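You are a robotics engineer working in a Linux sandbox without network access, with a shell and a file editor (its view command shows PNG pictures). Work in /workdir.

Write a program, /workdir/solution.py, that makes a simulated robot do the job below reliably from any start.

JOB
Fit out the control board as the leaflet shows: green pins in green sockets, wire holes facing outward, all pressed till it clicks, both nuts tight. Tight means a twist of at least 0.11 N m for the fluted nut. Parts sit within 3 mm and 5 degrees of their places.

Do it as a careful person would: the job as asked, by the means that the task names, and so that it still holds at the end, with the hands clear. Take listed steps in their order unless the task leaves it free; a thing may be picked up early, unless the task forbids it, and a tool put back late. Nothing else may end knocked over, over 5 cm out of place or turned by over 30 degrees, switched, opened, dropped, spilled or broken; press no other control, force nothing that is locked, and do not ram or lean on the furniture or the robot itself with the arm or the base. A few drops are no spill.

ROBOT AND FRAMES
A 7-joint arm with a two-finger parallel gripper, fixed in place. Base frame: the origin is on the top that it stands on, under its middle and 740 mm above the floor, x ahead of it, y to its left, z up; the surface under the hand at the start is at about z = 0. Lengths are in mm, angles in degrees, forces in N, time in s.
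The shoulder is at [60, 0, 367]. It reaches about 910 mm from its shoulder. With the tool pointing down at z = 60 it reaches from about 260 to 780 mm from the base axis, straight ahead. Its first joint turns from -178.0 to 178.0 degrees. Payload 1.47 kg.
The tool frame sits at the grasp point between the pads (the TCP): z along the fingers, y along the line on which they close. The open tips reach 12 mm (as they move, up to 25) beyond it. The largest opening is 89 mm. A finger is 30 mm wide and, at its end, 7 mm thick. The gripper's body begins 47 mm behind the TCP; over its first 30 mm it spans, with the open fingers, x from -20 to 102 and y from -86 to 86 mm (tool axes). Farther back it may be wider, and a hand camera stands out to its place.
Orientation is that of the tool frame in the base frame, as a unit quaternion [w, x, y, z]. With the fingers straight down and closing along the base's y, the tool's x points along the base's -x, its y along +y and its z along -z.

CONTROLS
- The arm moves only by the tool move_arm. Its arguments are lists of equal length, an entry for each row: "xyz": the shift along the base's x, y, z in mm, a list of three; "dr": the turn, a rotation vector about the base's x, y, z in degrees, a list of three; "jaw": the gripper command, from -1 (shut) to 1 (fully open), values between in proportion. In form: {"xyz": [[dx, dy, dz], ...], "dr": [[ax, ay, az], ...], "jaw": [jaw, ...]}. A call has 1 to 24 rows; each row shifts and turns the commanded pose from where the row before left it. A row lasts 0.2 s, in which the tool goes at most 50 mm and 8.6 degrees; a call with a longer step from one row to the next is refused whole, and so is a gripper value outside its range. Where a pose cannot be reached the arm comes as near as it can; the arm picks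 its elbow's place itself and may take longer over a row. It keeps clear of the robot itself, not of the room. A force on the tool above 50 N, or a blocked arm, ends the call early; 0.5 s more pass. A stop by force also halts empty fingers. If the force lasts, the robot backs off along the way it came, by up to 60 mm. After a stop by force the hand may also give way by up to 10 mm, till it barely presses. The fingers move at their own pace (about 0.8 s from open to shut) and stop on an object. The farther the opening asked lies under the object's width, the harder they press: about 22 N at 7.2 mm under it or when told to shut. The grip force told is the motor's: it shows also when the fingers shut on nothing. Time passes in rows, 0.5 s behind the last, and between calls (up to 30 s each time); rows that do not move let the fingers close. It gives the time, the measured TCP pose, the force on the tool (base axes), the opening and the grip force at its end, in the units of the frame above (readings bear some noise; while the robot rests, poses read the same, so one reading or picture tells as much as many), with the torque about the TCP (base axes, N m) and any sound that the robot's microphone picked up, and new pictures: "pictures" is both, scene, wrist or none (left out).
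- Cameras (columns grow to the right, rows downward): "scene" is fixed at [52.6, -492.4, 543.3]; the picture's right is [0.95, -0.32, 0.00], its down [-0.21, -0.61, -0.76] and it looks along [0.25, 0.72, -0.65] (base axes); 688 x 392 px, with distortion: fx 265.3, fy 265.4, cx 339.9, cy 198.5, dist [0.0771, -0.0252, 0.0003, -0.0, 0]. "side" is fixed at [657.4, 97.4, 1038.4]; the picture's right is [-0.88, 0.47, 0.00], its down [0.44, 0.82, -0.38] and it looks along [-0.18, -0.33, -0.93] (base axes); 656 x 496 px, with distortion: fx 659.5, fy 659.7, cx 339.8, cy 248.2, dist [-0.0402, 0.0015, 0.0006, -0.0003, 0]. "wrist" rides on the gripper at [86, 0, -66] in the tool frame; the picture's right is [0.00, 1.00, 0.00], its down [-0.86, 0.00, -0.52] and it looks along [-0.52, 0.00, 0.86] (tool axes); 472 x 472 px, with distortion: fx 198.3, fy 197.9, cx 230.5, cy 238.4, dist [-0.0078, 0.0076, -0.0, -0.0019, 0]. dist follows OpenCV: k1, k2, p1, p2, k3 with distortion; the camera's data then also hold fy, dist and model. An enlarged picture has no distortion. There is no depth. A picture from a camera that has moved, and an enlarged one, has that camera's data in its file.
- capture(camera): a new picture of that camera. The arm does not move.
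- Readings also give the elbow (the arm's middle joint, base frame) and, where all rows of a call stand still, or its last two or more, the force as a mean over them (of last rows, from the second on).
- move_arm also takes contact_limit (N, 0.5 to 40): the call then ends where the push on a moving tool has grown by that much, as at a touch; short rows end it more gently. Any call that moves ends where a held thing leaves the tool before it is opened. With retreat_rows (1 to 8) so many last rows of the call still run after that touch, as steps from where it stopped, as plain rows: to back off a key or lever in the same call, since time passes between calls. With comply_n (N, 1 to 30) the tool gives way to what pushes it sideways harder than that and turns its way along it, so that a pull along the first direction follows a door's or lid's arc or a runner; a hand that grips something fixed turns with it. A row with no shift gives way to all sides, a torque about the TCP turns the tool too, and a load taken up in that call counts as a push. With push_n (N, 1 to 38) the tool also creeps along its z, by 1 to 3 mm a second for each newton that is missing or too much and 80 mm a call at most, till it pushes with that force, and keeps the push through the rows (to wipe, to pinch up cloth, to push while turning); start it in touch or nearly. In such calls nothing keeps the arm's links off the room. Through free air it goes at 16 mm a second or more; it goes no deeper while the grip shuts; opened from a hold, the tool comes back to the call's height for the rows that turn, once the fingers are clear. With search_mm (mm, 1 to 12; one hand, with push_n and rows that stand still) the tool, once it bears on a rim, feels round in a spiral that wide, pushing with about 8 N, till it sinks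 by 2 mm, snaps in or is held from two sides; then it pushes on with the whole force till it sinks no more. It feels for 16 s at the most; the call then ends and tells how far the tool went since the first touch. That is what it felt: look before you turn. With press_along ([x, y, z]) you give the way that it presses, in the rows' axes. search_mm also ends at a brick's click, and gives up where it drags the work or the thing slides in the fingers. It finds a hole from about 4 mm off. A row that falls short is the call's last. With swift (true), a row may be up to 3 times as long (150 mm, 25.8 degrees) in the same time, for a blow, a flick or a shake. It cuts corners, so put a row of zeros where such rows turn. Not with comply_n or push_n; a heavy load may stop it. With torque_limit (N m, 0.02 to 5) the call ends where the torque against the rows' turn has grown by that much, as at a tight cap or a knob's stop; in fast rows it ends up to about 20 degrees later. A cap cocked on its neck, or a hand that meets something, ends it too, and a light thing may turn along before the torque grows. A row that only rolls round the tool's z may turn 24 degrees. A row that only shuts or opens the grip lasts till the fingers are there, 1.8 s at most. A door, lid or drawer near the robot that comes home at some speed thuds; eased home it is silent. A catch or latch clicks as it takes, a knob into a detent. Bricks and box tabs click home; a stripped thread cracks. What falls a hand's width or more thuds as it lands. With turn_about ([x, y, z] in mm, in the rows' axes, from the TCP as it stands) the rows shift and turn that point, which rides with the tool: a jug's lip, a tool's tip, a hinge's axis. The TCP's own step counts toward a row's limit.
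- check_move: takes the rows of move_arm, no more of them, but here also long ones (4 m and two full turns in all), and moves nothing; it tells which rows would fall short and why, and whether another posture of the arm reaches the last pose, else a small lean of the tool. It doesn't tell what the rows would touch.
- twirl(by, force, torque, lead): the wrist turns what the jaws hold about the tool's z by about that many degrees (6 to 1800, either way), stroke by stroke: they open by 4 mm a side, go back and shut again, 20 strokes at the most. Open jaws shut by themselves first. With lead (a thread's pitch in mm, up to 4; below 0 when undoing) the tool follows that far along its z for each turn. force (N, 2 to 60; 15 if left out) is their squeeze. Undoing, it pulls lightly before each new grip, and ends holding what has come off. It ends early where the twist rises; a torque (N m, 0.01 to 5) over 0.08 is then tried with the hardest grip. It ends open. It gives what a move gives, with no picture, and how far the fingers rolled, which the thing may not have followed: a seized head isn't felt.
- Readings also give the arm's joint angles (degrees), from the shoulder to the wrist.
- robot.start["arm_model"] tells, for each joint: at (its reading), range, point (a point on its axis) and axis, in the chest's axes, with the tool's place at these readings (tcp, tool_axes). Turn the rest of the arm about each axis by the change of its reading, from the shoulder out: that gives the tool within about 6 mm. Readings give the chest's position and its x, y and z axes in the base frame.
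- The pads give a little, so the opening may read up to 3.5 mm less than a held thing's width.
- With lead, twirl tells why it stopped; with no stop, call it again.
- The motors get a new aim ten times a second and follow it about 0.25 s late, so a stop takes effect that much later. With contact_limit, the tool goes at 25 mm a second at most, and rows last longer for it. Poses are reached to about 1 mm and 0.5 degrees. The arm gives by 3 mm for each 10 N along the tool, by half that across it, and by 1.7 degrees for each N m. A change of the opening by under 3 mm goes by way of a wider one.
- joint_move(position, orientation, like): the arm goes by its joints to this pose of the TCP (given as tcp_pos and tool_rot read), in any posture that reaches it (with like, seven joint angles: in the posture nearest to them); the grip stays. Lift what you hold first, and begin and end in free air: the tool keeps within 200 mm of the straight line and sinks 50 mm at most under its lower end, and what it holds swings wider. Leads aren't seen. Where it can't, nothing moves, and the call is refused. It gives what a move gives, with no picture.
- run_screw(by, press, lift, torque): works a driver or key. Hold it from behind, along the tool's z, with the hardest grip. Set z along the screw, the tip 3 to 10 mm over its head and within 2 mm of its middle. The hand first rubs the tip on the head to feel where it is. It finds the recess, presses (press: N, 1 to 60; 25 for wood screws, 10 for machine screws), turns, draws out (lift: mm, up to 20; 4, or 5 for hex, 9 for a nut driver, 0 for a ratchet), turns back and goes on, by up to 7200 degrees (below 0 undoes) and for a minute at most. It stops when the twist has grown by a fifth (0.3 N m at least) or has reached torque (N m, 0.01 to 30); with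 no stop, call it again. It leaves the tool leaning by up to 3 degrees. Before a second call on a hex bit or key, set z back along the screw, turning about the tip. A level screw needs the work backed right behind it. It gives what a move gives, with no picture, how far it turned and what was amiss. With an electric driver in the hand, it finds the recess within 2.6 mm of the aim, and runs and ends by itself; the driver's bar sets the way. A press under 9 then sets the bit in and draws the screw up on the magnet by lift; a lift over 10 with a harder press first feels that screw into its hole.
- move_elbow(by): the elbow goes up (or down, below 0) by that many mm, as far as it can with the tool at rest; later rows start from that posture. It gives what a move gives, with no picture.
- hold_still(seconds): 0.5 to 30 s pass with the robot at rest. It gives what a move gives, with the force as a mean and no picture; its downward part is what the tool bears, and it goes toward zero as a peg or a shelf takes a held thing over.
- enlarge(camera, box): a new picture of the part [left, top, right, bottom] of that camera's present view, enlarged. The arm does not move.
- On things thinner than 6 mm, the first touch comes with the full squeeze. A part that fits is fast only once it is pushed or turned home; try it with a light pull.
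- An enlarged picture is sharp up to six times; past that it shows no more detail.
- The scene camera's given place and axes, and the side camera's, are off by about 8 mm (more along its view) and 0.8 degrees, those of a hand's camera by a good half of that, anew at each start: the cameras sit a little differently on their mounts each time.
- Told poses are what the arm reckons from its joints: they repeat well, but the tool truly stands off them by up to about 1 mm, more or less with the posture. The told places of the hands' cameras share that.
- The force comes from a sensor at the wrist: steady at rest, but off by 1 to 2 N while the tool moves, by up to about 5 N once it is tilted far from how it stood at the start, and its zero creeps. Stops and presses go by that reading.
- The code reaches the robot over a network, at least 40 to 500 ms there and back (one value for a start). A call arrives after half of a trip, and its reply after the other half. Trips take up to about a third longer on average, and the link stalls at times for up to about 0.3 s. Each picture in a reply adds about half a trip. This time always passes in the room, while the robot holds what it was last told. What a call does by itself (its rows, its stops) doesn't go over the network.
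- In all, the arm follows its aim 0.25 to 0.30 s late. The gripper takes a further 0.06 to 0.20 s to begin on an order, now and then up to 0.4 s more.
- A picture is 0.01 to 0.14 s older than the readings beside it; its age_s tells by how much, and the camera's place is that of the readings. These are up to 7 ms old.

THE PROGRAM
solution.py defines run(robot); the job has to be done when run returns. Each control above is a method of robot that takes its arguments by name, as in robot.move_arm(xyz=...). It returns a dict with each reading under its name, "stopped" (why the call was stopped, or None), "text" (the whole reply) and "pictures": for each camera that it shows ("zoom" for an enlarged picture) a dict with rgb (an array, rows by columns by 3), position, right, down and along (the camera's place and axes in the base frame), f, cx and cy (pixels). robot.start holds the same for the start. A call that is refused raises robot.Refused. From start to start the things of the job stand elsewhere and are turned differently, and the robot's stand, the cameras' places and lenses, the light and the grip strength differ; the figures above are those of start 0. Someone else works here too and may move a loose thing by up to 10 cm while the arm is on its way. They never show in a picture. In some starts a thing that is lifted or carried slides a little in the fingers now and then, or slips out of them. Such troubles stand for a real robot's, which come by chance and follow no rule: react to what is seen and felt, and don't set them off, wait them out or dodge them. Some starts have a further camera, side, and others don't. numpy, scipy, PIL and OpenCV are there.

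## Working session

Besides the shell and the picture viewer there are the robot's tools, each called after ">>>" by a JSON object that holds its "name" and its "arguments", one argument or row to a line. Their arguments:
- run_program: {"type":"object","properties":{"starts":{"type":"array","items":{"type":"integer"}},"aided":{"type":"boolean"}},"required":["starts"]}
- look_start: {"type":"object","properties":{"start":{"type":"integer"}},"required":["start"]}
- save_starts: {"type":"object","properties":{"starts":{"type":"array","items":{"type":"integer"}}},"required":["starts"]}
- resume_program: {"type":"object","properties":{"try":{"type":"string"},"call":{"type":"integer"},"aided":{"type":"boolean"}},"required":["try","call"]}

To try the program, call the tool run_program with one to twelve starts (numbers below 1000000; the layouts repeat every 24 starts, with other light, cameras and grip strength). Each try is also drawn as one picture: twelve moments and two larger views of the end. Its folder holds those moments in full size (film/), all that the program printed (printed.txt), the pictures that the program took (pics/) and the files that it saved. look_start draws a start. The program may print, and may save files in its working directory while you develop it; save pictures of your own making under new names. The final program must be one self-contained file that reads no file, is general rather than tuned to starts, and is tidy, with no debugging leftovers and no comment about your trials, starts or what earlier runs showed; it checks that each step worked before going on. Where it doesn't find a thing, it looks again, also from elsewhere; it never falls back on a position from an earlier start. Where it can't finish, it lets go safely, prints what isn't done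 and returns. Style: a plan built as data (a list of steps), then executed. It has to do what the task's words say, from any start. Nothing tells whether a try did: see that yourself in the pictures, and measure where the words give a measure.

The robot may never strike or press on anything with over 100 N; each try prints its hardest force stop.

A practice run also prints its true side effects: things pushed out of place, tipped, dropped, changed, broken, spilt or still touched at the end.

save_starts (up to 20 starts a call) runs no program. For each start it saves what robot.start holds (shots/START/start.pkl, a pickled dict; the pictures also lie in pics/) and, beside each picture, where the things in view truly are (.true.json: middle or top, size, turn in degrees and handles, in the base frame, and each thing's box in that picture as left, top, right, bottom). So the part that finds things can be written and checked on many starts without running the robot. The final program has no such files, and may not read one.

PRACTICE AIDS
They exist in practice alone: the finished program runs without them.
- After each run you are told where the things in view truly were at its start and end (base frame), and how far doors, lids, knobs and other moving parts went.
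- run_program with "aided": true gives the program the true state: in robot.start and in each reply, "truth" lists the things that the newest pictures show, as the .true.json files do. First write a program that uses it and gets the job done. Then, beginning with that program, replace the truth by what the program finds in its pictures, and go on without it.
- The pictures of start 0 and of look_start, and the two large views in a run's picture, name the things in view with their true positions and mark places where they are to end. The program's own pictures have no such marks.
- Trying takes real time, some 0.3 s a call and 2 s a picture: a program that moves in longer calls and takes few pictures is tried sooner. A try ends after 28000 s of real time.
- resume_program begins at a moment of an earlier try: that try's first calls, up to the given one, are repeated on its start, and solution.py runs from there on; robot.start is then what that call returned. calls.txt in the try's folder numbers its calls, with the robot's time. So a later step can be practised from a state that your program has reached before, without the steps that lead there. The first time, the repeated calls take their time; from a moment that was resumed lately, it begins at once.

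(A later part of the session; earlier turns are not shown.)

```bash
cd /workdir; cat src/j_hand.py src/h_room.py
```

```text
# ---------------------------------------------------------------- picking up and setting down

SQUEEZE = 8.0
AT_REST, ASKEW = [3, 3, 0.02, 0.05, 0.05, 4], [3, 3, 3, 8, 8, 4]


class Hold:
    """A part in the fingers: its pose in the tool frame, as first taken and as it is now; and the tries to put it back."""

    def __init__(self, thing, width, pose, marks):
        self.thing, self.body, self.width, self.marks = thing, thing.kind.body, width, marks
        self.taken, self.pose, self.tries = pose, pose, 0

    def tool_for(self, pose):
        return pose @ inv(self.pose)


def farthest_shift(body, before, after):
    return norm(apply(before, body.points) - apply(after, body.points), axis=1).max()


class Hand:
    """Takes parts from the bench and moves them about, by sight and touch.

    aim: the pose that the hand last made for. shunned: the latest aims that ended in trouble.
    """

    def __init__(self, robot):
        self.arm = Arm(robot)
        self.eye, self.room = Eye(robot, self.arm), Room(self.arm.kinematics)
        self.scout, self.hold, self.lost = Scout(self.arm, self.eye, self.room), None, []
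        self.aim, self.shunned = self.arm.pose, deque(maxlen=2)

    def scene(self, without=None):
        return [(fingers_body(self.arm.opening), self.arm.pose)] + self.room.scene(without)

    def look_at(self, body, pose, margin=5):
        return self.eye.look(apply(pose, body.middle), 1.15 * body.radius + margin)

    def has_room(self, tool, width, opening):
        """Whether the hand can get to a pose along its own axis without touching anything."""
        points = self.room.obstacles() - [0, 0, 0, 0.8]
        return (room_ahead(tool, hand_boxes(width, opening), points, 0, np.zeros(1), DRAW_BACK)[0] > -1
                and self.room.posture(tool, hover_over(tool)) is not None)

    def hover(self, tool):
        self.aim, joints = tool, self.room.posture(tool, hover_over(tool))
        if joints is None:
            raise Trouble("the place is out of reach")
        self.scout.travel(hover_over(tool), joints, self.hold and apply(self.hold.pose, self.hold.body.points))

    def feel_way(self, goal, tries=1):
        """Goes to a goal close by and stops at any touch; further tries work against the play of the joints."""
        for _ in range(tries):
            if self.arm.move(goal, pace=5, contact_limit=4):
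                raise Trouble(f"the hand was stopped: {self.arm.reading['stopped']}")
            if norm((goal - self.arm.pose)[:2, 3]) < 0.5:
                break

    def lower(self, height, force):
        """Goes down gently to a height of the TCP; True if it met that force on the way."""
        return self.arm.move(shift(z=height - self.arm.pose[2, 3]) @ self.arm.pose, pace=0.8, contact_limit=force) is not None

    def draw_back(self):
        away = hover_over(self.arm.pose)
        if not self.arm.move(self.arm.pose @ shift(z=-25), pace=5, contact_limit=8):
            self.arm.move(away)

    def check_board(self, point, radius, slack):
        room, hold = self.room, self.hold
        view = self.eye.look(point, radius)
        others = self.scene()[:1] + room.scene()[1:] + ([(hold.body, self.arm.pose @ hold.pose)] if hold else [])
        sighting = sight(BOARD, levelled(room.board), view, [2, 2, 1, 0.15, 0.15, 0.7], others, slack)
        if sighting.merit() < 0.47 or sighting.agreement < 0:
            raise Trouble("the board is not where it was seen")
        room.move_board(sighting.pose)

    def look_again(self, thing, slack):
        """Brings the pose of a loose part up to date; with much slack it may also have tilted, turned or toppled."""
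        kind, body = thing.kind, thing.kind.body
        view, others = self.look_at(body, thing.pose, 2 * slack), self.scene(thing)
        best = sight(body, thing.pose, view, AT_REST, others, slack)
        if slack > 3:
            level = shift(z=apply(thing.pose, body.points)[:, 2].min() - BENCH_TOP) if self.room.is_on_board(thing) else np.eye(4)
            rests = [level @ rest for rest in (kind.rests[:1] if best.quality > 0.6 else kind.rests)]
            rival = search(body, rests, view, thing.middle(), 2 * slack, others)
            best = rival if rival.merit() > best.merit() + 0.08 else best
            rival = sight(body, best.pose, view, ASKEW, others)
            best = rival if rival.merit() > best.merit() + 0.12 else best
        if best.quality < 0.6 and not best.is_convincing():
            self.lose(thing)
            raise Trouble(f"the {kind.name} is not where it was expected")
        thing.pose = best.pose

    def pick_up(self, thing, carry):
        """Takes a part with the planned grip; False if it lies otherwise than the plan assumed."""
        arm, body, planned = self.arm, thing.kind.body, thing.pose
        self.hover(planned @ carry.tool)
        arm.grip(carry.width + FINGER_PLAY)
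        if self.room.is_on_board(thing):
            self.check_board(thing.middle(), 70, 5)
        self.look_again(thing, 4)
        if farthest_shift(body, planned, thing.pose) > 3 + 0.05 * body.radius:
            return False
        self.feel_way(thing.pose @ carry.tool @ shift(z=-28))
        self.look_again(thing, 2)
        self.close_on(thing, carry)
        lifted = hover_over(arm.pose)
        if arm.move(shift(z=LIFT) @ arm.pose, pace=5, contact_limit=8) or arm.move(lifted, pace=15) or not self.is_holding():
            raise Trouble(f"the {thing.kind.name} did not come up with the hand")
        return True

    def close_on(self, thing, carry):
        arm, body = self.arm, thing.kind.body
        goal, bottom = thing.pose @ carry.tool, apply(thing.pose, body.points)[:, 2].min()
        for perch in self.room.perches(thing.kind):
            if norm(perch[:3, 3] - thing.middle()) < 8:
                goal = goal @ shift(y=np.clip(apply(inv(goal), perch[:3, 3])[1], -2, 2))
        line_of_sight = self.eye.camera(arm.pose)[:3, 3] - thing.middle()
        self.feel_way(shift(z=3) @ goal, tries=3)
        on_bench = bottom < 2 and fingertip_height(goal, carry.width) < bottom + 1.5
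        if self.lower(goal[2, 3] - (2.5 if on_bench else 0), 2.5):
            if arm.pose[2, 3] > goal[2, 3] + 2.5:
                raise Trouble("the fingers were stopped short of the part")
            if on_bench:
                higher = fingertip_height(arm.pose, arm.opening) - bottom
                felt = shift(*line_of_sight * higher / line_of_sight[2])
                thing.pose, goal = felt @ thing.pose, felt @ goal
            arm.move(shift(z=0.2 + tip_reach(carry.width) - tip_reach(arm.opening)) @ arm.pose)
        arm.grip(carry.width - SQUEEZE)
        if not -3.5 < arm.opening - carry.width < 2:
            arm.grip(carry.width + FINGER_PLAY)
            raise Trouble(f"the fingers did not close on the {thing.kind.name} as planned")
        view, others = self.look_at(body, thing.pose), self.scene(thing)
        centred = carry.tool @ motion(six_of(inv(goal) @ arm.pose) * [1, 0, 1, 0, 1, 0])
        standing = sight(body, arm.pose @ inv(centred), view, [1.5, 1.5, 0.03, 0.1, 0.1, 0.3], others, 1.5)
        marks = edge_marks(body, standing.pose, view, fingers_body(arm.opening), arm.pose)
        self.room.loose.remove(thing)
        self.hold = Hold(thing, arm.opening, inv(arm.pose) @ standing.pose, marks)

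    def is_holding(self):
        return self.hold is not None and self.arm.opening > self.hold.width - 0.75 * SQUEEZE

    def check_hold(self):
        """Looks how the part sits in the fingers; True if it has slid, and then the hold is brought up to date."""
        arm, hold = self.arm, self.hold
        if not self.is_holding():
            raise Trouble(f"the {hold.thing.kind.name} has slipped out of the fingers")
        view = self.look_at(hold.body, arm.pose @ hold.taken)
        points = apply(arm.pose, hold.marks.points)
        shown = cast(self.room.board_scene(), view, view.project(points))[0] > view.depth(points) + 3
        if shown.sum() > 20:
            slide, gain = slide_of(Marks(hold.marks.points[shown], hold.marks.normals[shown]), view, arm.pose)
            hold.pose = slide @ hold.taken if gain > 0.1 else hold.taken
        return farthest_shift(hold.body, hold.taken, hold.pose) > 1

    def give_up_hold(self, pose):
        thing, self.hold = self.hold.thing, None
        thing.pose, thing.tries, thing.has_clicked = pose, 0, False
        self.room.loose.append(thing)

    def let_go(self, pose):
        self.arm.grip(self.hold.width + FINGER_PLAY)
        self.give_up_hold(pose)
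        self.draw_back()

    def check_room(self, pose):
        """Makes sure that the part is still held so that it can be brought to a pose."""
        hold = self.hold
        if self.check_hold() and not self.has_room(shift(z=1) @ hold.tool_for(pose), hold.width, hold.width + FINGER_PLAY):
            raise Trouble("the part has slid too far in the fingers")

    def set_down(self, pose):
        hold = self.hold
        self.hover(hold.tool_for(pose))
        if self.room.is_on_board(Thing(hold.thing.kind, pose)):
            board = self.room.board
            self.check_board(pose[:3, 3], 70, 5)
            pose = self.room.board @ inv(board) @ pose
        self.check_room(pose)
        goal = hold.tool_for(pose)
        self.feel_way(shift(z=LIFT) @ goal)
        self.feel_way(shift(z=6) @ goal, tries=3)
        self.lower(goal[2, 3] - 4, 2.5)
        if self.arm.pose[2, 3] > goal[2, 3] + 4:
            raise Trouble("the hand was stopped before the part was down")
        self.let_go(pose)
        self.look_again(hold.thing, 4)

    def spare_stands(self):
        """Poses in which the held part can be set down: where it lay, on a terminal block or at a spare spot."""
        room, hold, kind = self.room, self.hold, self.hold.thing.kind
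        poses = [] if room.is_on_board(hold.thing) else [hold.thing.pose]
        poses += [perch @ turn(z=yaw) @ kind.rests[0] @ alike for perch, alike, yaw in product(room.perches(kind), kind.symmetries, (0, 180))]
        poses += [shift(*spot) @ turn(z=yaw) @ rest @ alike
                  for rest, spot, alike, yaw in product(kind.rests, room.spare_spots(), kind.symmetries, range(0, 360, 45))]
        for pose in poses:
            tool = hold.tool_for(pose)
            if tool[2, 2] < -0.3 and abs(tool[2, 1]) < 0.3 and fingertip_height(tool, hold.width) > -1.5:
                if not is_like(tool, self.shunned) and self.has_room(shift(z=3) @ tool, hold.width, hold.width + FINGER_PLAY):
                    yield pose

    def lay_aside(self):
        """Lowers the hand onto the bench at a spare spot and opens it, however the part sits in the fingers."""
        for spot, yaw in product(self.room.spare_spots(), (180, 135, 225, 90, 270)):
            tool = shift(*spot + 60 * UP) @ turn(z=heading(spot - self.arm.kinematics.foot) + yaw) @ TOOL_DOWN
            if self.has_room(tool, self.hold.width, FULL_OPENING):
                self.hover(tool)
                self.feel_way(tool)
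                self.lower(15, 2.5)
                thing = self.hold.thing
                self.let_go(self.arm.pose @ self.hold.pose)
                return self.lose(thing)
        raise Trouble("there is no room to lay the part aside")

    def lose(self, thing):
        self.room.loose.remove(thing)
        self.lost.append(thing)

    def free_hand(self):
        """Gets the hand clear and empty."""
        arm, hold = self.arm, self.hold
        if self.is_holding():
            if arm.move(shift(z=max(0.0, 135 - arm.pose[2, 3])) @ arm.pose, pace=5, contact_limit=8) and self.is_holding():
                return self.let_go(arm.pose @ hold.pose)
        if self.is_holding():
            hold.tries += 1
            pose = next(self.spare_stands(), None) if hold.tries <= 2 else None
            return self.lay_aside() if pose is None else self.set_down(pose)
        if hold:
            self.give_up_hold(arm.pose @ hold.pose)
            self.lose(hold.thing)
        if arm.pose[2, 3] < 120:
            self.draw_back()


# ---------------------------------------------------------------- what stands on the bench, and ways past it

LIFT, DRAW_BACK = 20.0, 70.0
LEAST_AREA = 11


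def is_within(body, pose, points, margin):
    local = apply(inv(pose), points)
    return ((local > body.low - margin) & (local < body.high + margin)).all(1)


class Thing:
    """A loose part and its pose; also how often it has been tried to make it fast there, and whether it has clicked."""

    def __init__(self, kind, pose, has_clicked=False):
        self.kind, self.pose, self.tries, self.has_clicked = kind, pose, 0, has_clicked

    def middle(self):
        return apply(self.pose, self.kind.body.middle)


class Room:
    """All that is known to take up space: the board, the parts, tall furniture and low clutter."""

    def __init__(self, kinematics):
        self.kinematics, self.board, self.loose, self.fitted = kinematics, None, [], []
        self.clutter, self.bare = np.zeros((0, 3)), np.zeros((0, 3))
        self.set_tall(np.zeros((0, 3)))

    def set_tall(self, points):
        column = [apply(turn(z=a), [55, 0, z]) + self.kinematics.foot for a in range(0, 360, 20) for z in range(120, 440, 20)]
        self.tall = np.r_[points, column]
        self.tall_tree = KDTree(self.tall)

    def is_on_board(self, thing):
        return is_within(BOARD, self.board, [thing.middle() * [1, 1, 0]], 3)[0]

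    def move_board(self, pose):
        for thing in filter(self.is_on_board, self.loose):
            thing.pose = pose @ inv(self.board) @ thing.pose
        self.board = pose

    def board_scene(self):
        return [] if self.board is None else [(BOARD, self.board)] + [(step.kind.body, self.board @ step.seat) for step in self.fitted]

    def scene(self, without=None):
        return self.board_scene() + [(thing.kind.body, thing.pose) for thing in self.loose if thing is not without]

    def obstacles(self, without=None):
        fixed = [with_margin(apply(pose, body.outline), 0.8) for body, pose in self.board_scene()]
        loose = [with_margin(apply(t.pose, t.kind.body.outline), 2.5) for t in self.loose if t is not without]
        return np.concatenate(fixed + loose + [with_margin(self.clutter, 1.5), with_margin(self.tall, 11)])

    def spare_spots(self, without=None):
        """A few roomy places within easy reach, where a part can be set down."""
        reach = norm((self.bare - self.kinematics.foot)[:, :2], axis=1)
        places = self.bare[(reach > 380) & (reach < 590)]
        if not len(places):
            return []
        space = KDTree(self.obstacles(without)[:, :2]).query(places[:, :2])[0]
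        merit = np.minimum(space, 90) - 0.05 * norm(places - self.board[:3, 3], axis=1)
        spots = []
        for k in np.argsort(-merit):
            if space[k] > 35 and len(spots) < 3 and all(norm(places[k] - spot) > 70 for spot in spots):
                spots.append(places[k] * [1, 1, 0])
        return spots

    def perches(self, kind):
        """The tops of the fitted terminal blocks, if this kind of part is laid on them."""
        return [self.board @ step.seat @ shift(z=step.kind.body.high[2] - BENCH_TOP) for step in self.fitted
                if kind.perches and step.kind in (GREEN_TERMINAL, ORANGE_TERMINAL)]

    def is_in_view(self, place, tool):
        return self.tall_tree.query(np.linspace(place, apply(tool, CAMERA_PLACE), 25))[0].min() > 13

    def clearance(self, joints):
        """By how many mm the arm's links keep farther off the bench, tall things and its own column than they must."""
        points = self.kinematics.forward(joints)[1]
        links = np.concatenate([np.linspace(points[a], points[b], 8) for a, b in ((3, 4), (5, 6))])
        wrist = points[4] - self.kinematics.foot
        return min(links[:, 2].min() - 75, self.tall_tree.query(links)[0].min() - 68, max(norm(wrist[:2]) - 185, wrist[2] - 450))

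    def posture(self, *tools, spare=0.0):
        """Joint angles for the last pose, if the arm reaches all of them in turn and stays clear."""
        joints = None
        for tool in tools:
            joints = self.kinematics.solve(tool) if joints is None else self.kinematics.refine(tool, joints)
            if joints is None or self.clearance(joints) < spare:
                return None
        return joints

    def way_is_clear(self, start, end, boxes, points, extra):
        """Whether hand and arm stay clear while the joints turn evenly; midway by an extra margin."""
        ends = np.array([self.kinematics.forward(joints)[0][:3, 3] for joints in (start, end)])
        least = min(self.clearance(start), 0) - 2
        for joints in np.linspace(start, end, int(np.abs(end - start).max() / 3) + 3)[1:-1]:
            tool = self.kinematics.forward(joints)[0]
            margin = min(extra, 0.2 * norm(ends - tool[:3, 3], axis=1).min()) - 0.5
            if room_ahead(tool, boxes, points + [0, 0, 0, margin], 15, np.zeros(1))[0] < 0 or self.clearance(joints) < least:
                return False
        return True


def hover_over(tool):
    return shift(z=LIFT) @ tool @ shift(z=-DRAW_BACK)


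def is_like(tool, others):
    return any(norm((tool - other)[:3, 3]) < 25 and np.trace(tool[:3, :3].T @ other[:3, :3]) > 2.9 for other in others)


class Stand:
    """A pose that a part has or is to have, with the cost of each grip that is possible there."""

    def __init__(self, kind, pose, floor, lean, points, foot, onward=None):
        self.kind, self.pose, self.floor, self.onward, self.rooms = kind, pose, floor, onward, {}
        self.points = points[norm(points[:, :3] - pose[:3, 3], axis=1) < 420]
        tools = pose @ np.array([grip.tool for grip in kind.grips])
        leans = np.degrees(np.arccos(np.clip(-tools[:, 2, 2], -1, 1)))
        outward = (pose[:3, 3] - foot)[:2] / norm((pose[:3, 3] - foot)[:2])
        costs = 0.6 * (leans / 30) ** 2 + 0.15 * (1 + tools[:, :2, 1] @ [outward[1], -outward[0]])
        self.costs = {k: costs[k] for k in np.flatnonzero((leans < lean + 4) & (np.abs(tools[:, 2, 1]) < 0.3))}

    def room(self, k):
        if k not in self.rooms:
            grip = self.kind.grips[k]
            self.rooms[k] = room_ahead(self.pose @ grip.tool, grip.boxes, self.points, self.floor + 0.6, behind=DRAW_BACK)
        return self.rooms[k]


# Carrying a part from where it is to a goal: the tool's pose in the part's frame, and the area held.
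Carry = namedtuple("Carry", "cost tool width area goal")


def firmest_hold(grip, room):
    """The step along x and the depth at which the pads hold most of the face, and that area."""
    pad_end = np.maximum(room, -40) + tip_reach(grip.width) - 1.4
    inside = np.minimum(15 - np.abs(grip.face[:, :1] - SIDE_STEPS), pad_end - grip.face[:, 1:])
    areas = np.clip(inside + 0.5, 0, 1).sum(0)
    best = (areas * (1 - 0.004 * np.abs(SIDE_STEPS))).argmax()
    return grip.tool @ shift(SIDE_STEPS[best], 0, room[best]), areas[best]


class Planner:
    """Chooses how to take a part to its seat: in one go, or setting it down on the way.

    firm: the mm² that the pads are to hold at the seat. shunned: poses of the tool that are not to be used.
    """

    def __init__(self, room, thing, seat, firm, shunned):
        self.room, self.kind, self.firm, self.shunned = room, thing.kind, firm, shunned
        self.points, self.spots, self.stages = room.obstacles(thing), room.spare_spots(thing), {}
        self.start = self.stand(thing.pose)
        self.seats = [self.stand(room.board @ seat @ alike, self.kind.lean) for alike in self.kind.symmetries]

    def stand(self, pose, lean=70, onward=None):
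        floor = min(apply(pose, self.kind.body.points)[:, 2].min(), self.room.board[2, 3] + PCB_TOP)
        return Stand(self.kind, pose, floor, lean, self.points, self.room.kinematics.foot, onward)

    def best_carry(self, start, goals, least):
        pairs = sorted((cost + goal.costs[k], n, k) for n, goal in enumerate(goals) for k, cost in start.costs.items() if k in goal.costs)
        best, limit, hopeless = None, np.inf, set()
        for cost, n, k in pairs:
            grip, goal = self.kind.grips[k], goals[n]
            if cost + 25 / len(grip.face) >= limit or k in hopeless:
                continue
            room = np.minimum(grip.room, start.room(k))
            if firmest_hold(grip, room)[1] < least:
                hopeless.add(k)
                continue
            tool, area = firmest_hold(grip, np.minimum(room, goal.room(k)))
            if area < least or cost + 25 / area >= limit:
                continue
            if not self.works(start, tool):
                hopeless.add(k)
            elif self.works(goal, tool) and (goal.onward is None or goal.onward(goal)):
                best = Carry(cost + 25 / area, tool, grip.width, area, goal)
                limit = best.cost - 0.1
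        return best

    def works(self, stand, grip):
        tool, middle = stand.pose @ grip, apply(stand.pose, self.kind.body.middle)
        return (not is_like(tool, self.shunned) and all(self.room.is_in_view(middle, pose) for pose in (tool, hover_over(tool)))
                and self.room.posture(shift(z=-3) @ tool, hover_over(tool), spare=7) is not None)

    def stage(self, level):
        """Stands on the terminal blocks (level 0), or at the spare spots in one way of lying each.

        Each tells whether the part gets on from there by way of lower levels.
        """
        if level not in self.stages:
            places = [shift(*spot) for spot in self.spots] if level else self.room.perches(self.kind)
            onward = cache(lambda stand: self.next_carry(stand, level) is not None)
            self.stages[level] = [self.stand(place @ turn(z=yaw) @ self.kind.rests[max(level - 1, 0)], onward=onward)
                                  for place in places for yaw in range(0, 360, 30 if level else 180)]
        return self.stages[level]

    def next_carry(self, start, levels):
        carry = self.best_carry(start, self.seats, self.firm)
        for level in range(levels):
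            carry = carry or self.best_carry(start, self.stage(level), LEAST_AREA)
        return carry

    def first_carry(self):
        down = self.start.pose[2, :3]
        gaps = [min(angle_between(down, alike[:3, :3] @ rest[2, :3]) for alike in self.kind.symmetries) for rest in self.kind.rests]
        return self.next_carry(self.start, int(np.argmin(gaps)) + 2)
```

```bash
cd /workdir; cat src/i_scout.py src/g_kinds.py
```

```text
# ---------------------------------------------------------------- looking round

def stereo_points(first, second, hand):
    """Points in space, and their colours, from two views taken side by side."""
    baseline = second.camera[:3, 3] - first.camera[:3, 3]
    right = baseline / norm(baseline)
    down = np.cross(first.camera[:3, 2] + second.camera[:3, 2], right)
    axes = np.c_[right, down / norm(down), np.cross(right, down / norm(down))]
    span, (width, height) = 128, first.size
    rays = np.dstack([*((np.mgrid[-span:width, 0:height].T - first.size / 2) / first.f).transpose(2, 0, 1), np.ones((height, width + span))]) @ axes.T
    images, masks = [], []
    for view in (first, second):
        pixels = view.project(view.camera[:3, 3] + 500 * rays)
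        images.append(np.clip(view.sample(pixels) * 120, 0, 255).astype(np.uint8))
        masks.append(view.shows(pixels, 4) & ~view.lookup(hand, pixels))
    matcher = cv2.StereoSGBM_create(0, span, 5, 600, 2400, 1, 0, 15, 150, 1, cv2.STEREO_SGBM_MODE_HH)
    disparity = matcher.compute(*images) / 16
    rows, columns = np.nonzero((disparity > 8) & masks[0])
    both = masks[1][rows, np.maximum(columns - disparity[rows, columns].astype(int), 0)]
    rows, columns = rows[both], columns[both]
    points = first.camera[:3, 3] + rays[rows, columns] * first.f * norm(baseline) / disparity[rows, columns, None]
    return points, images[0][rows, columns] / 120 - 0.05


def solid_part(points, cell=10.0):
    """The cells that many points fall in and that hang together in large lumps."""
    cells, counts = np.unique(np.rint(points / cell).astype(int), axis=0, return_counts=True)
    cells = cells[counts >= 3]
    grid = np.zeros(np.ptp(cells, axis=0) + 1, bool)
    index = tuple((cells - cells.min(0)).T)
    grid[index] = True
    lumps = ndimage.label(grid, np.ones((3, 3, 3)))[0][index]
    return cells[np.bincount(lumps)[lumps] > 40] * cell


def blobs(view, mask, least, most, height):
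    """Place and area of the patches of a mask whose area in mm² is within bounds; large ones first."""
    closed = cv2.morphologyEx(mask.astype(np.uint8), cv2.MORPH_CLOSE, np.ones((3, 3)))
    _, _, stats, centres = cv2.connectedComponentsWithStats(closed)
    places = view.on_level(centres, height)[1:]
    areas = stats[1:, cv2.CC_STAT_AREA] * (view.depth(places) / view.f) ** 2
    return [(places[k], areas[k]) for k in np.argsort(-areas) if least < areas[k] < most]


def ring(centre, radius):
    around = np.radians(np.arange(0, 360, 15))
    return centre + radius * np.c_[np.cos(around), np.sin(around), 0 * around]


def silhouette(scene, view, margin=0):
    """The pixels that the bodies of a scene may cover."""
    mask = np.zeros(view.size[::-1], np.uint8)
    for body, pose in scene:
        if view.depth(apply(pose, body.points)).min() > 20:
            cv2.fillConvexPoly(mask, cv2.convexHull(view.project(apply(pose, body.points)).astype(np.int32)), 1)
    return cv2.dilate(mask, np.ones((2 * margin + 1,) * 2)) > 0


class Scout:
    """Moves the hand about, maps the bench and finds the board and the parts."""

    def __init__(self, arm, eye, room):
        self.arm, self.eye, self.room, self.pairs, self.tiles, self.level = arm, eye, room, {}, {}, None
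        self.bearing = heading(arm.pose[:3, 3] - arm.kinematics.foot)

    def station(self, bearing, outer):
        radius, lean = (450, 25) if outer else (370, 0)
        return shift(*self.arm.kinematics.foot) @ turn(z=bearing) @ shift(radius, 0, 345) @ turn(z=180) @ turn(y=lean) @ TOOL_DOWN

    def viewpoint(self, target, yaw, lean, distance):
        tool = turn(z=yaw) @ turn(y=lean) @ TOOL_DOWN
        return shift(*(target - apply(tool @ self.eye.mount, [0, 0, distance]))) @ tool

    def stations(self):
        return [(self.bearing + a, True) for a in (-50, -25, 0, 25, 50)] + [(self.bearing + a, False) for a in (45, 15, -15, -45)]

    def way_to(self, goal, joints, load):
        """Poses and postures that lead to a goal, over higher ground where the direct way is not clear; or None."""
        arm, room = self.arm, self.room
        boxes, points = hand_boxes(arm.opening, arm.opening), room.obstacles()
        boxes = boxes if load is None else np.r_[boxes, [[load.min(0), load.max(0)]]]
        raised = [shift(z=np.clip(260 - pose[2, 3], 0, 110)) @ pose for pose in (arm.pose, goal)]
        up, down = [(pose, arm.kinematics.refine(pose, near)) for pose, near in zip(raised, (arm.joints, joints))]
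        high = [(pose, room.posture(pose)) for pose in (self.station(self.bearing, False) @ shift(z=60), self.station(self.bearing, False))]
        detours = [[], [up], [down], [up, down]] + [way for top in high for way in ([top], [up, top], [top, down], [up, top, down])]
        for extra, detour in product((22, 6), detours):
            legs = detour + [(goal, joints)]
            postures = [arm.joints] + [posture for _, posture in legs]
            if all(p is not None for p in postures) and all(room.way_is_clear(a, b, boxes, points, extra) for a, b in zip(postures, postures[1:])):
                return legs
        return None

    def travel(self, goal, joints=None, load=None):
        """Takes the hand to a pose in free air; where it is hemmed in, it first feels its way upward."""
        arm, joints = self.arm, self.room.posture(goal) if joints is None else joints
        if joints is None:
            raise Trouble("the hand can't get there")
        legs = self.way_to(goal, joints, load)
        if legs is None and arm.pose[2, 3] < 250:
            arm.move(shift(z=100) @ arm.pose, pace=5, contact_limit=8)
            legs = self.way_to(goal, joints, load)
        if legs is None:
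            raise Trouble("no clear way was found")
        for pose, posture in legs:
            arm.swing(posture, pose)

    def visit(self, goal):
        """Takes the empty hand to a pose from which to look; False if there is no room or no way."""
        if room_ahead(goal, hand_boxes(FULL_OPENING, FULL_OPENING), self.room.obstacles() + [0, 0, 0, 20], 0, np.zeros(1))[0] < 0:
            return False
        try:
            self.travel(goal)
        except Trouble:
            return False
        return True

    def take_pair(self, bearing, outer):
        views = [self.eye.whole_view() for aside in (-3.5, 3.5) if self.visit(self.station(bearing + aside, outer))]
        if len(views) == 2:
            self.pairs[bearing, outer] = views, self.eye.hand_mask(views[1]), self.eye.error
        return len(views) == 2

    def map_tall_things(self):
        found = []
        for views, hand, error in self.pairs.values():
            found.append(stereo_points(*[view.moved(inv(error) @ self.eye.error) for view in views], hand)[0])
        points = np.concatenate(found)
        self.level = solid_part(points[np.abs(points[:, 2]) < 10] * [1, 1, 0])
        points = points[(points[:, 2] > 28) & (norm(points - self.arm.kinematics.foot, axis=1) < 1050)]
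        for body, pose in self.room.scene():
            points = points[~is_within(body, pose, points, 22)]
        self.room.set_tall(solid_part(points))

    def learn_bench_colour(self, views, hand):
        points, colours = stereo_points(*views, hand)
        level = colours[np.abs(points[:, 2]) < 22]
        if len(level) > 5000:
            self.eye.bench = np.median(level, axis=0) * views[0].bench
        return len(level) > 5000

    def spot_board(self, sag):
        view = self.eye.whole_view()
        for place, _ in blobs(view, colour_evidence(view.image)[..., COLOUR_NAMES.index("pcb")] > 0.3, 2500, 30000, PCB_TOP):
            sighting = search(BOARD, [np.eye(4)], self.eye.look(place, 165), place, 70, sag=sag)
            if sighting.quality > 0.45 and sighting.agreement > 0.4:
                return sighting.pose
        return None

    def find_board(self):
        for aside in (0, 30, -30, 60, -60, 90, -90, 15, -15, 45, -45):
            place = (self.bearing + aside, True)
            if self.take_pair(*place) and self.learn_bench_colour(*self.pairs[place][:2]):
                self.room.board = self.spot_board(8)
                if self.room.board is not None:
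                    return
        raise Trouble("the control board was not found")

    def calibrate(self):
        """Measures how the camera sits on the hand, from the board seen from several sides and from the fingers."""
        arm, eye, room = self.arm, self.eye, self.room
        flat = levelled(room.board)
        target, sightings = apply(flat, [0, -15, PCB_TOP]), []

        def add(body, pose, view, leeway, slack, known):
            sighting = sight(body, pose, view, leeway, slack=slack)
            fit = fit_pose(body, sighting.pose, view, leeway, reaches=(4, 3))
            if fit.quality > (0.58 if known is None else 0.42):
                sightings.append((view.camera @ inv(eye.error), view.camera, body, fit, known))
                eye.error, room.board = solve_mount(sightings, flat)

        for yaw, lean in ((180, 25), (215, 0), (260, 0), (300, 0), (180, 0), (140, 0), (100, 0), (60, 0)):
            tool = self.viewpoint(target, self.bearing + yaw, lean, 300)
            if self.visit(tool):
                add(BOARD, room.board, eye.look(target, 105), [8, 8, 8, 1, 1, 1.5], 12 if len(sightings) < 3 else 5, None)
        if len(sightings) < 3:
            raise Trouble("the board was not seen clearly from enough sides")
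        self.travel(self.station(self.bearing + 15, True))
        for opening in (45, 30, 18):
            arm.grip(opening)
            add(fingers_body(arm.opening), arm.pose, eye.look(apply(arm.pose, [8, 0, 10]), opening / 2 + 20), [2, 2, 2, 0.3, 0.3, 0.3], 2.5, arm.pose)
        arm.grip(FULL_OPENING)

    def hunt(self, wanted, place, any_rest):
        """Looks from one station for parts of the wanted kinds; a kind is struck off as it is found."""
        if self.visit(self.station(*place)):
            view = self.eye.enlarge(self.eye.width * np.array([0.5, 0.29 if place[1] else 0.38]), self.eye.width / 4)
            self.tiles[place] = view, self.pick_out(wanted, view, any_rest)

    def pick_out(self, wanted, view, any_rest):
        """Takes a closer look at each patch of a wanted colour on the bench; gives the mask of bare bench."""
        evidence, hidden = colour_evidence(view.image), self.eye.hand_mask(view)
        bare = ~hidden & (evidence[..., 1:].max(-1) < 0.25)
        hidden |= silhouette(self.room.board_scene(), view)
        for kind in list(dict.fromkeys(wanted)):
            body, mask = kind.body, (evidence[..., kind.colours].max(-1) > 0.3) & ~hidden
            for spot, area in blobs(view, mask, 0.15 * body.radius ** 2, 4 * body.radius ** 2, body.middle[2] / 2):
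                known = any(is_within(t.kind.body, t.pose, [spot], 4)[0] for t in self.room.loose if t.kind is not BRACKET or kind is BRACKET)
                if kind in wanted and not known and view.lookup(bare, view.project(ring(spot, 0.75 * np.sqrt(area) + 9))).mean() > 0.3:
                    close = self.eye.look(spot, 1.4 * body.radius + 10)
                    others = [(fingers_body(self.arm.opening), self.arm.pose)] + self.room.scene()
                    sighting = search(body, kind.rests if any_rest else kind.rests[:1], close, spot, 0.5 * body.radius + 5, others)
                    if sighting.is_convincing():
                        self.room.loose.append(Thing(kind, sighting.pose))
                        wanted.remove(kind)
        return bare

    def map_clutter(self):
        """Sorts the bench into bare places and those where something unknown lies."""
        grid = np.mgrid[-900:900:3.0, -900:900:3.0, 3:4].reshape(3, -1).T + self.arm.kinematics.foot
        seen, bare = np.zeros((2, len(grid)), bool)
        for view, mask in self.tiles.values():
            pixels = view.project(grid)
            shown = view.shows(pixels) & (view.depth(grid) > 50)
            seen[shown] |= ~view.lookup(silhouette(self.room.scene(), view, 3), pixels[shown])
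            bare[shown] |= view.lookup(mask, pixels[shown])
        unknown = (seen & ~bare).reshape(600, 600)
        unknown = ndimage.binary_opening(unknown, np.ones((2, 2))) & ~ndimage.binary_erosion(unknown, iterations=5)
        unknown, bare = grid[unknown.ravel()], thinned(grid[bare], 15)
        for body, pose in self.room.scene():
            unknown = unknown[~is_within(body, pose, unknown, 6)]
        self.room.clutter = thinned(unknown, 4) + 7 * UP
        tree = KDTree(self.level)
        self.room.bare = bare[np.all([tree.query(bare + offset)[0] < 20 for offset in ring(0, 45)[::3]], axis=0)]

    def look_down_on(self, place, radius, distance=340):
        """A picture from well above a place, or None if the hand can't get there."""
        bearing = heading(place - self.arm.kinematics.foot)
        for lean, yaw in product((15, 35), (180, 220, 140, 260, 100)):
            if self.visit(self.viewpoint(place, bearing + yaw, lean, distance)):
                self.arm.grip(FULL_OPENING)
                return self.eye.look(place, radius)
        return None

    def follow_board(self):
        """Makes sure of the board's place, and looks round for it if it has been moved."""
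        room, known = self.room, self.room.board
        view = self.look_down_on(apply(known, [0, -15, PCB_TOP]), 125)
        if view:
            sighting = sight(BOARD, levelled(known), view, [5, 5, 1, 0.15, 0.15, 3], room.scene()[1:], 10)
            if sighting.quality > 0.55 and sighting.agreement > 0.4:
                return room.move_board(sighting.pose)
        for place in sorted(self.stations(), key=lambda place: abs(place[0] - self.bearing)):
            pose = self.spot_board(0.5) if self.visit(self.station(*place)) else None
            if pose is not None:
                return room.move_board(pose)
        raise Trouble("the control board was not found again")

    def seek(self, kind, near):
        """Looks again for a part, however it may lie: first round a place, then from every station."""
        wanted, view = [kind], self.look_down_on(near, 170)
        if view:
            self.pick_out(wanted, view, True)
        for place in self.stations():
            if wanted:
                self.hunt(wanted, place, True)

    def survey(self, kinds):
        self.arm.move(shift(z=max(0.0, 380 - self.arm.pose[2, 3])) @ self.arm.pose)
        self.find_board()
        self.bearing = heading(self.room.board[:3, 3] - self.arm.kinematics.foot)
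        for place in self.stations():
            self.take_pair(*place)
        self.map_tall_things()
        self.calibrate()
        self.map_tall_things()
        wanted = list(kinds)
        for place in self.stations():
            self.hunt(wanted, place, False)
        for place in self.stations():
            if wanted:
                self.hunt(wanted, (place[0] + 12, place[1]), True)
        self.map_tall_things()
        self.map_clutter()


# ---------------------------------------------------------------- kinds of part, and how they can be held

BENCH_TOP = 0.5
FINGER_PLAY = 7.0
SIDE_STEPS = np.arange(-20.0, 21.0)

# Two opposite faces: the turn of their normal from the part's y, their distance and their extent,
# the slope of the normal, and the steps in which the hand's pitch about it is tried.
Pinch = namedtuple("Pinch", "angle width breadth bottom top slope stride", defaults=[0, 15])
# The deepest useful pose of the tool in the part's frame, the face's square millimetres in the tool's
# x and z, and the room that the part itself leaves the hand.
Grip = namedtuple("Grip", "tool width boxes face room")


def room_ahead(tool, boxes, points, floor, steps=SIDE_STEPS, behind=0.0):
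    """How far the hand may go along its z (below 0: must draw back), for each step along its x.

    points: x, y, z and the margin to keep from each. behind: so much of the way there must be free too.
    """
    up = tool[2, :3]
    height = (np.where(up > 0, boxes[:, 0], boxes[:, 1]) @ up).min() + tool[2, 3] - floor
    room = (height + steps * up[0]) / max(-up[2], 0.05)
    local = np.c_[apply(inv(tool), points[:, :3]), points[:, 3]]
    x, y, z, margin = local[(np.abs(local[:, :3] - [25, 0, -160]) < [130, 115, 205]).all(1)].T
    for low, high in boxes:
        near = (y + margin > low[1]) & (y - margin < high[1]) & (z + margin > low[2] - behind) & (z - margin < high[2])
        if near.any():
            inside = np.abs(x[near, None] - steps - (low[0] + high[0]) / 2) < (high[0] - low[0]) / 2 + margin[near, None]
            room = np.minimum(room, np.where(inside, (z - margin - high[2])[near, None], np.inf).min(0))
    return room


def with_margin(points, margin):
    return np.c_[points, np.full(len(points), margin)]


def grips_at(body, pinch):
    across, along = np.arange(0.5 - pinch.breadth / 2, pinch.breadth / 2), np.arange(pinch.top - 0.5, pinch.bottom, -1)
    frame = shift(z=along.mean()) @ turn(z=pinch.angle) @ turn(x=pinch.slope)
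    face = apply(frame, [(x, 0, z) for x in across for z in along - along.mean()])
    boxes, grips = hand_boxes(pinch.width, pinch.width + FINGER_PLAY), []
    for pitch in range(-180, 180, pinch.stride):
        tool = frame @ turn(y=pitch) @ TOOL_DOWN
        depths = apply(inv(tool), face)[:, 2]
        tool = tool @ shift(z=min(depths.max() + 4, depths.min() + 18) - tip_reach(pinch.width))
        room = room_ahead(tool, boxes, with_margin(body.outline, 0.7), -1e6)
        grips.append(Grip(tool, pinch.width, boxes, apply(inv(tool), face)[:, ::2], np.minimum(room, 0)))
    return grips


def resting_poses(body, symmetries):
    """The different ways in which a body can lie on the bench, the most upright first."""
    weight = np.average(body.centres, axis=0, weights=[solid.volume for solid in body.solids])
    planes = np.unique(ConvexHull(body.points).equations.round(4) + 0.0, axis=0)
    normals, heights = planes[:, :3], -(planes[:, :3] @ weight + planes[:, 3])
    nudged = [normals @ turn(*nudge)[:3, :3] for nudge in np.r_[6 * np.eye(3), -6 * np.eye(3)]]
    steady = np.all([(tilted @ normals.T / heights).argmax(1) == np.arange(len(planes)) for tilted in nudged], axis=0)
    downs = []
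    for down in sorted(normals[steady], key=lambda n: (n[2], -abs(n[0]))):
        if all(angle_between(down, alike[:3, :3] @ other) > 17 for other in downs for alike in symmetries):
            downs.append(down)
    poses = []
    for down in downs:
        pose = turn(y=180 - angle_between(down, UP)) @ turn(z=-heading(down))
        poses.append(shift(*-apply(pose, weight)[:2], BENCH_TOP - apply(pose, body.points)[:, 2].min()) @ pose)
    return poses


class Kind:
    """A kind of part.

    folds: how often a turn repeats it. lean: how far the hand may lean when fitting it. firm: the mm² that
    the pads should hold then. perches: it is too flat to be taken firmly from the bench, and is first laid on a terminal block.
    """

    def __init__(self, name, body, colours, pinches, folds=1, lean=30, two_ended=False, firm=26, perches=False):
        self.name, self.body, self.colours, self.lean = name, body, [COLOUR_NAMES.index(c) for c in colours], lean
        self.firm, self.perches = firm, perches
        self.symmetries = [turn(z=360 * k / folds) for k in range(folds)]
        angles = sorted({(360 * k // folds + half) % 360 for k in range(folds) for half in (0, 180)})
        self.grips = [g for pinch in pinches for a in angles for g in grips_at(body, pinch._replace(angle=pinch.angle + a))]
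        if two_ended:
            self.symmetries += [alike @ turned_about(body.middle, y=180) for alike in self.symmetries]
        self.rests = resting_poses(body, self.symmetries)


DRIVER_PINCHES = [Pinch(0, 13.9, 9, 10.2, 22), Pinch(90, 8.9, 14, 10.2, 22), Pinch(0, 20.4, 16, 8.2, 10.2), Pinch(90, 16.7, 20, 8.2, 10.2)]
TERMINAL_PINCHES = [Pinch(0, 11.9, 14, 8.5, 22.5), Pinch(90, 15.4, 11, 8.5, 22.5)]
FUSE_PINCHES = [Pinch(0, 18.8, 5, 7, 19, stride=10), Pinch(0, 19, 5, 5, 14, slope=90)] + [Pinch(0, 25, 5, 6, 13, slope=a) for a in (-48, 48)]
AXIS_DRIVER = Kind("axis driver", driver_body("purple"), ["purple"], DRIVER_PINCHES)
EXTRUDER_DRIVER = Kind("extruder driver", driver_body("red"), ["red"], DRIVER_PINCHES)
GREEN_TERMINAL = Kind("green terminal block", terminal_body("green"), ["green"], TERMINAL_PINCHES)
ORANGE_TERMINAL = Kind("orange terminal block", terminal_body("orange"), ["orange"], TERMINAL_PINCHES)
BLUE_FUSE = Kind("blue fuse", fuse_body("blue"), ["blue"], FUSE_PINCHES, folds=2, firm=35, perches=True)
RED_FUSE = Kind("red fuse", fuse_body("red"), ["red"], FUSE_PINCHES, folds=2, firm=35, perches=True)
RADIO = Kind("radio module", radio_body(), ["white", "metal"], [Pinch(0, 24.9, 16, 8.2, 10.2), Pinch(90, 16.6, 20, 7.2, 10.2)])
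SPACER = Kind("spacer", spacer_body(), ["yellow"], [Pinch(0, 14, 5, 0, 31.6)], folds=12, two_ended=True)
BRACKET = Kind("fan bracket", bracket_body(), ["lime"], [Pinch(0, 45.8, 20, 0, 8)], folds=2, lean=15)
NUT = Kind("fluted nut", nut_body(), ["black"], [Pinch(0, 20.7, 6, 0, 11)], folds=10, lean=0)
FAN = Kind("fan", fan_body(), ["black", "yellow"], [Pinch(0, 40, 20, 0, 10)], folds=4, lean=15)
```

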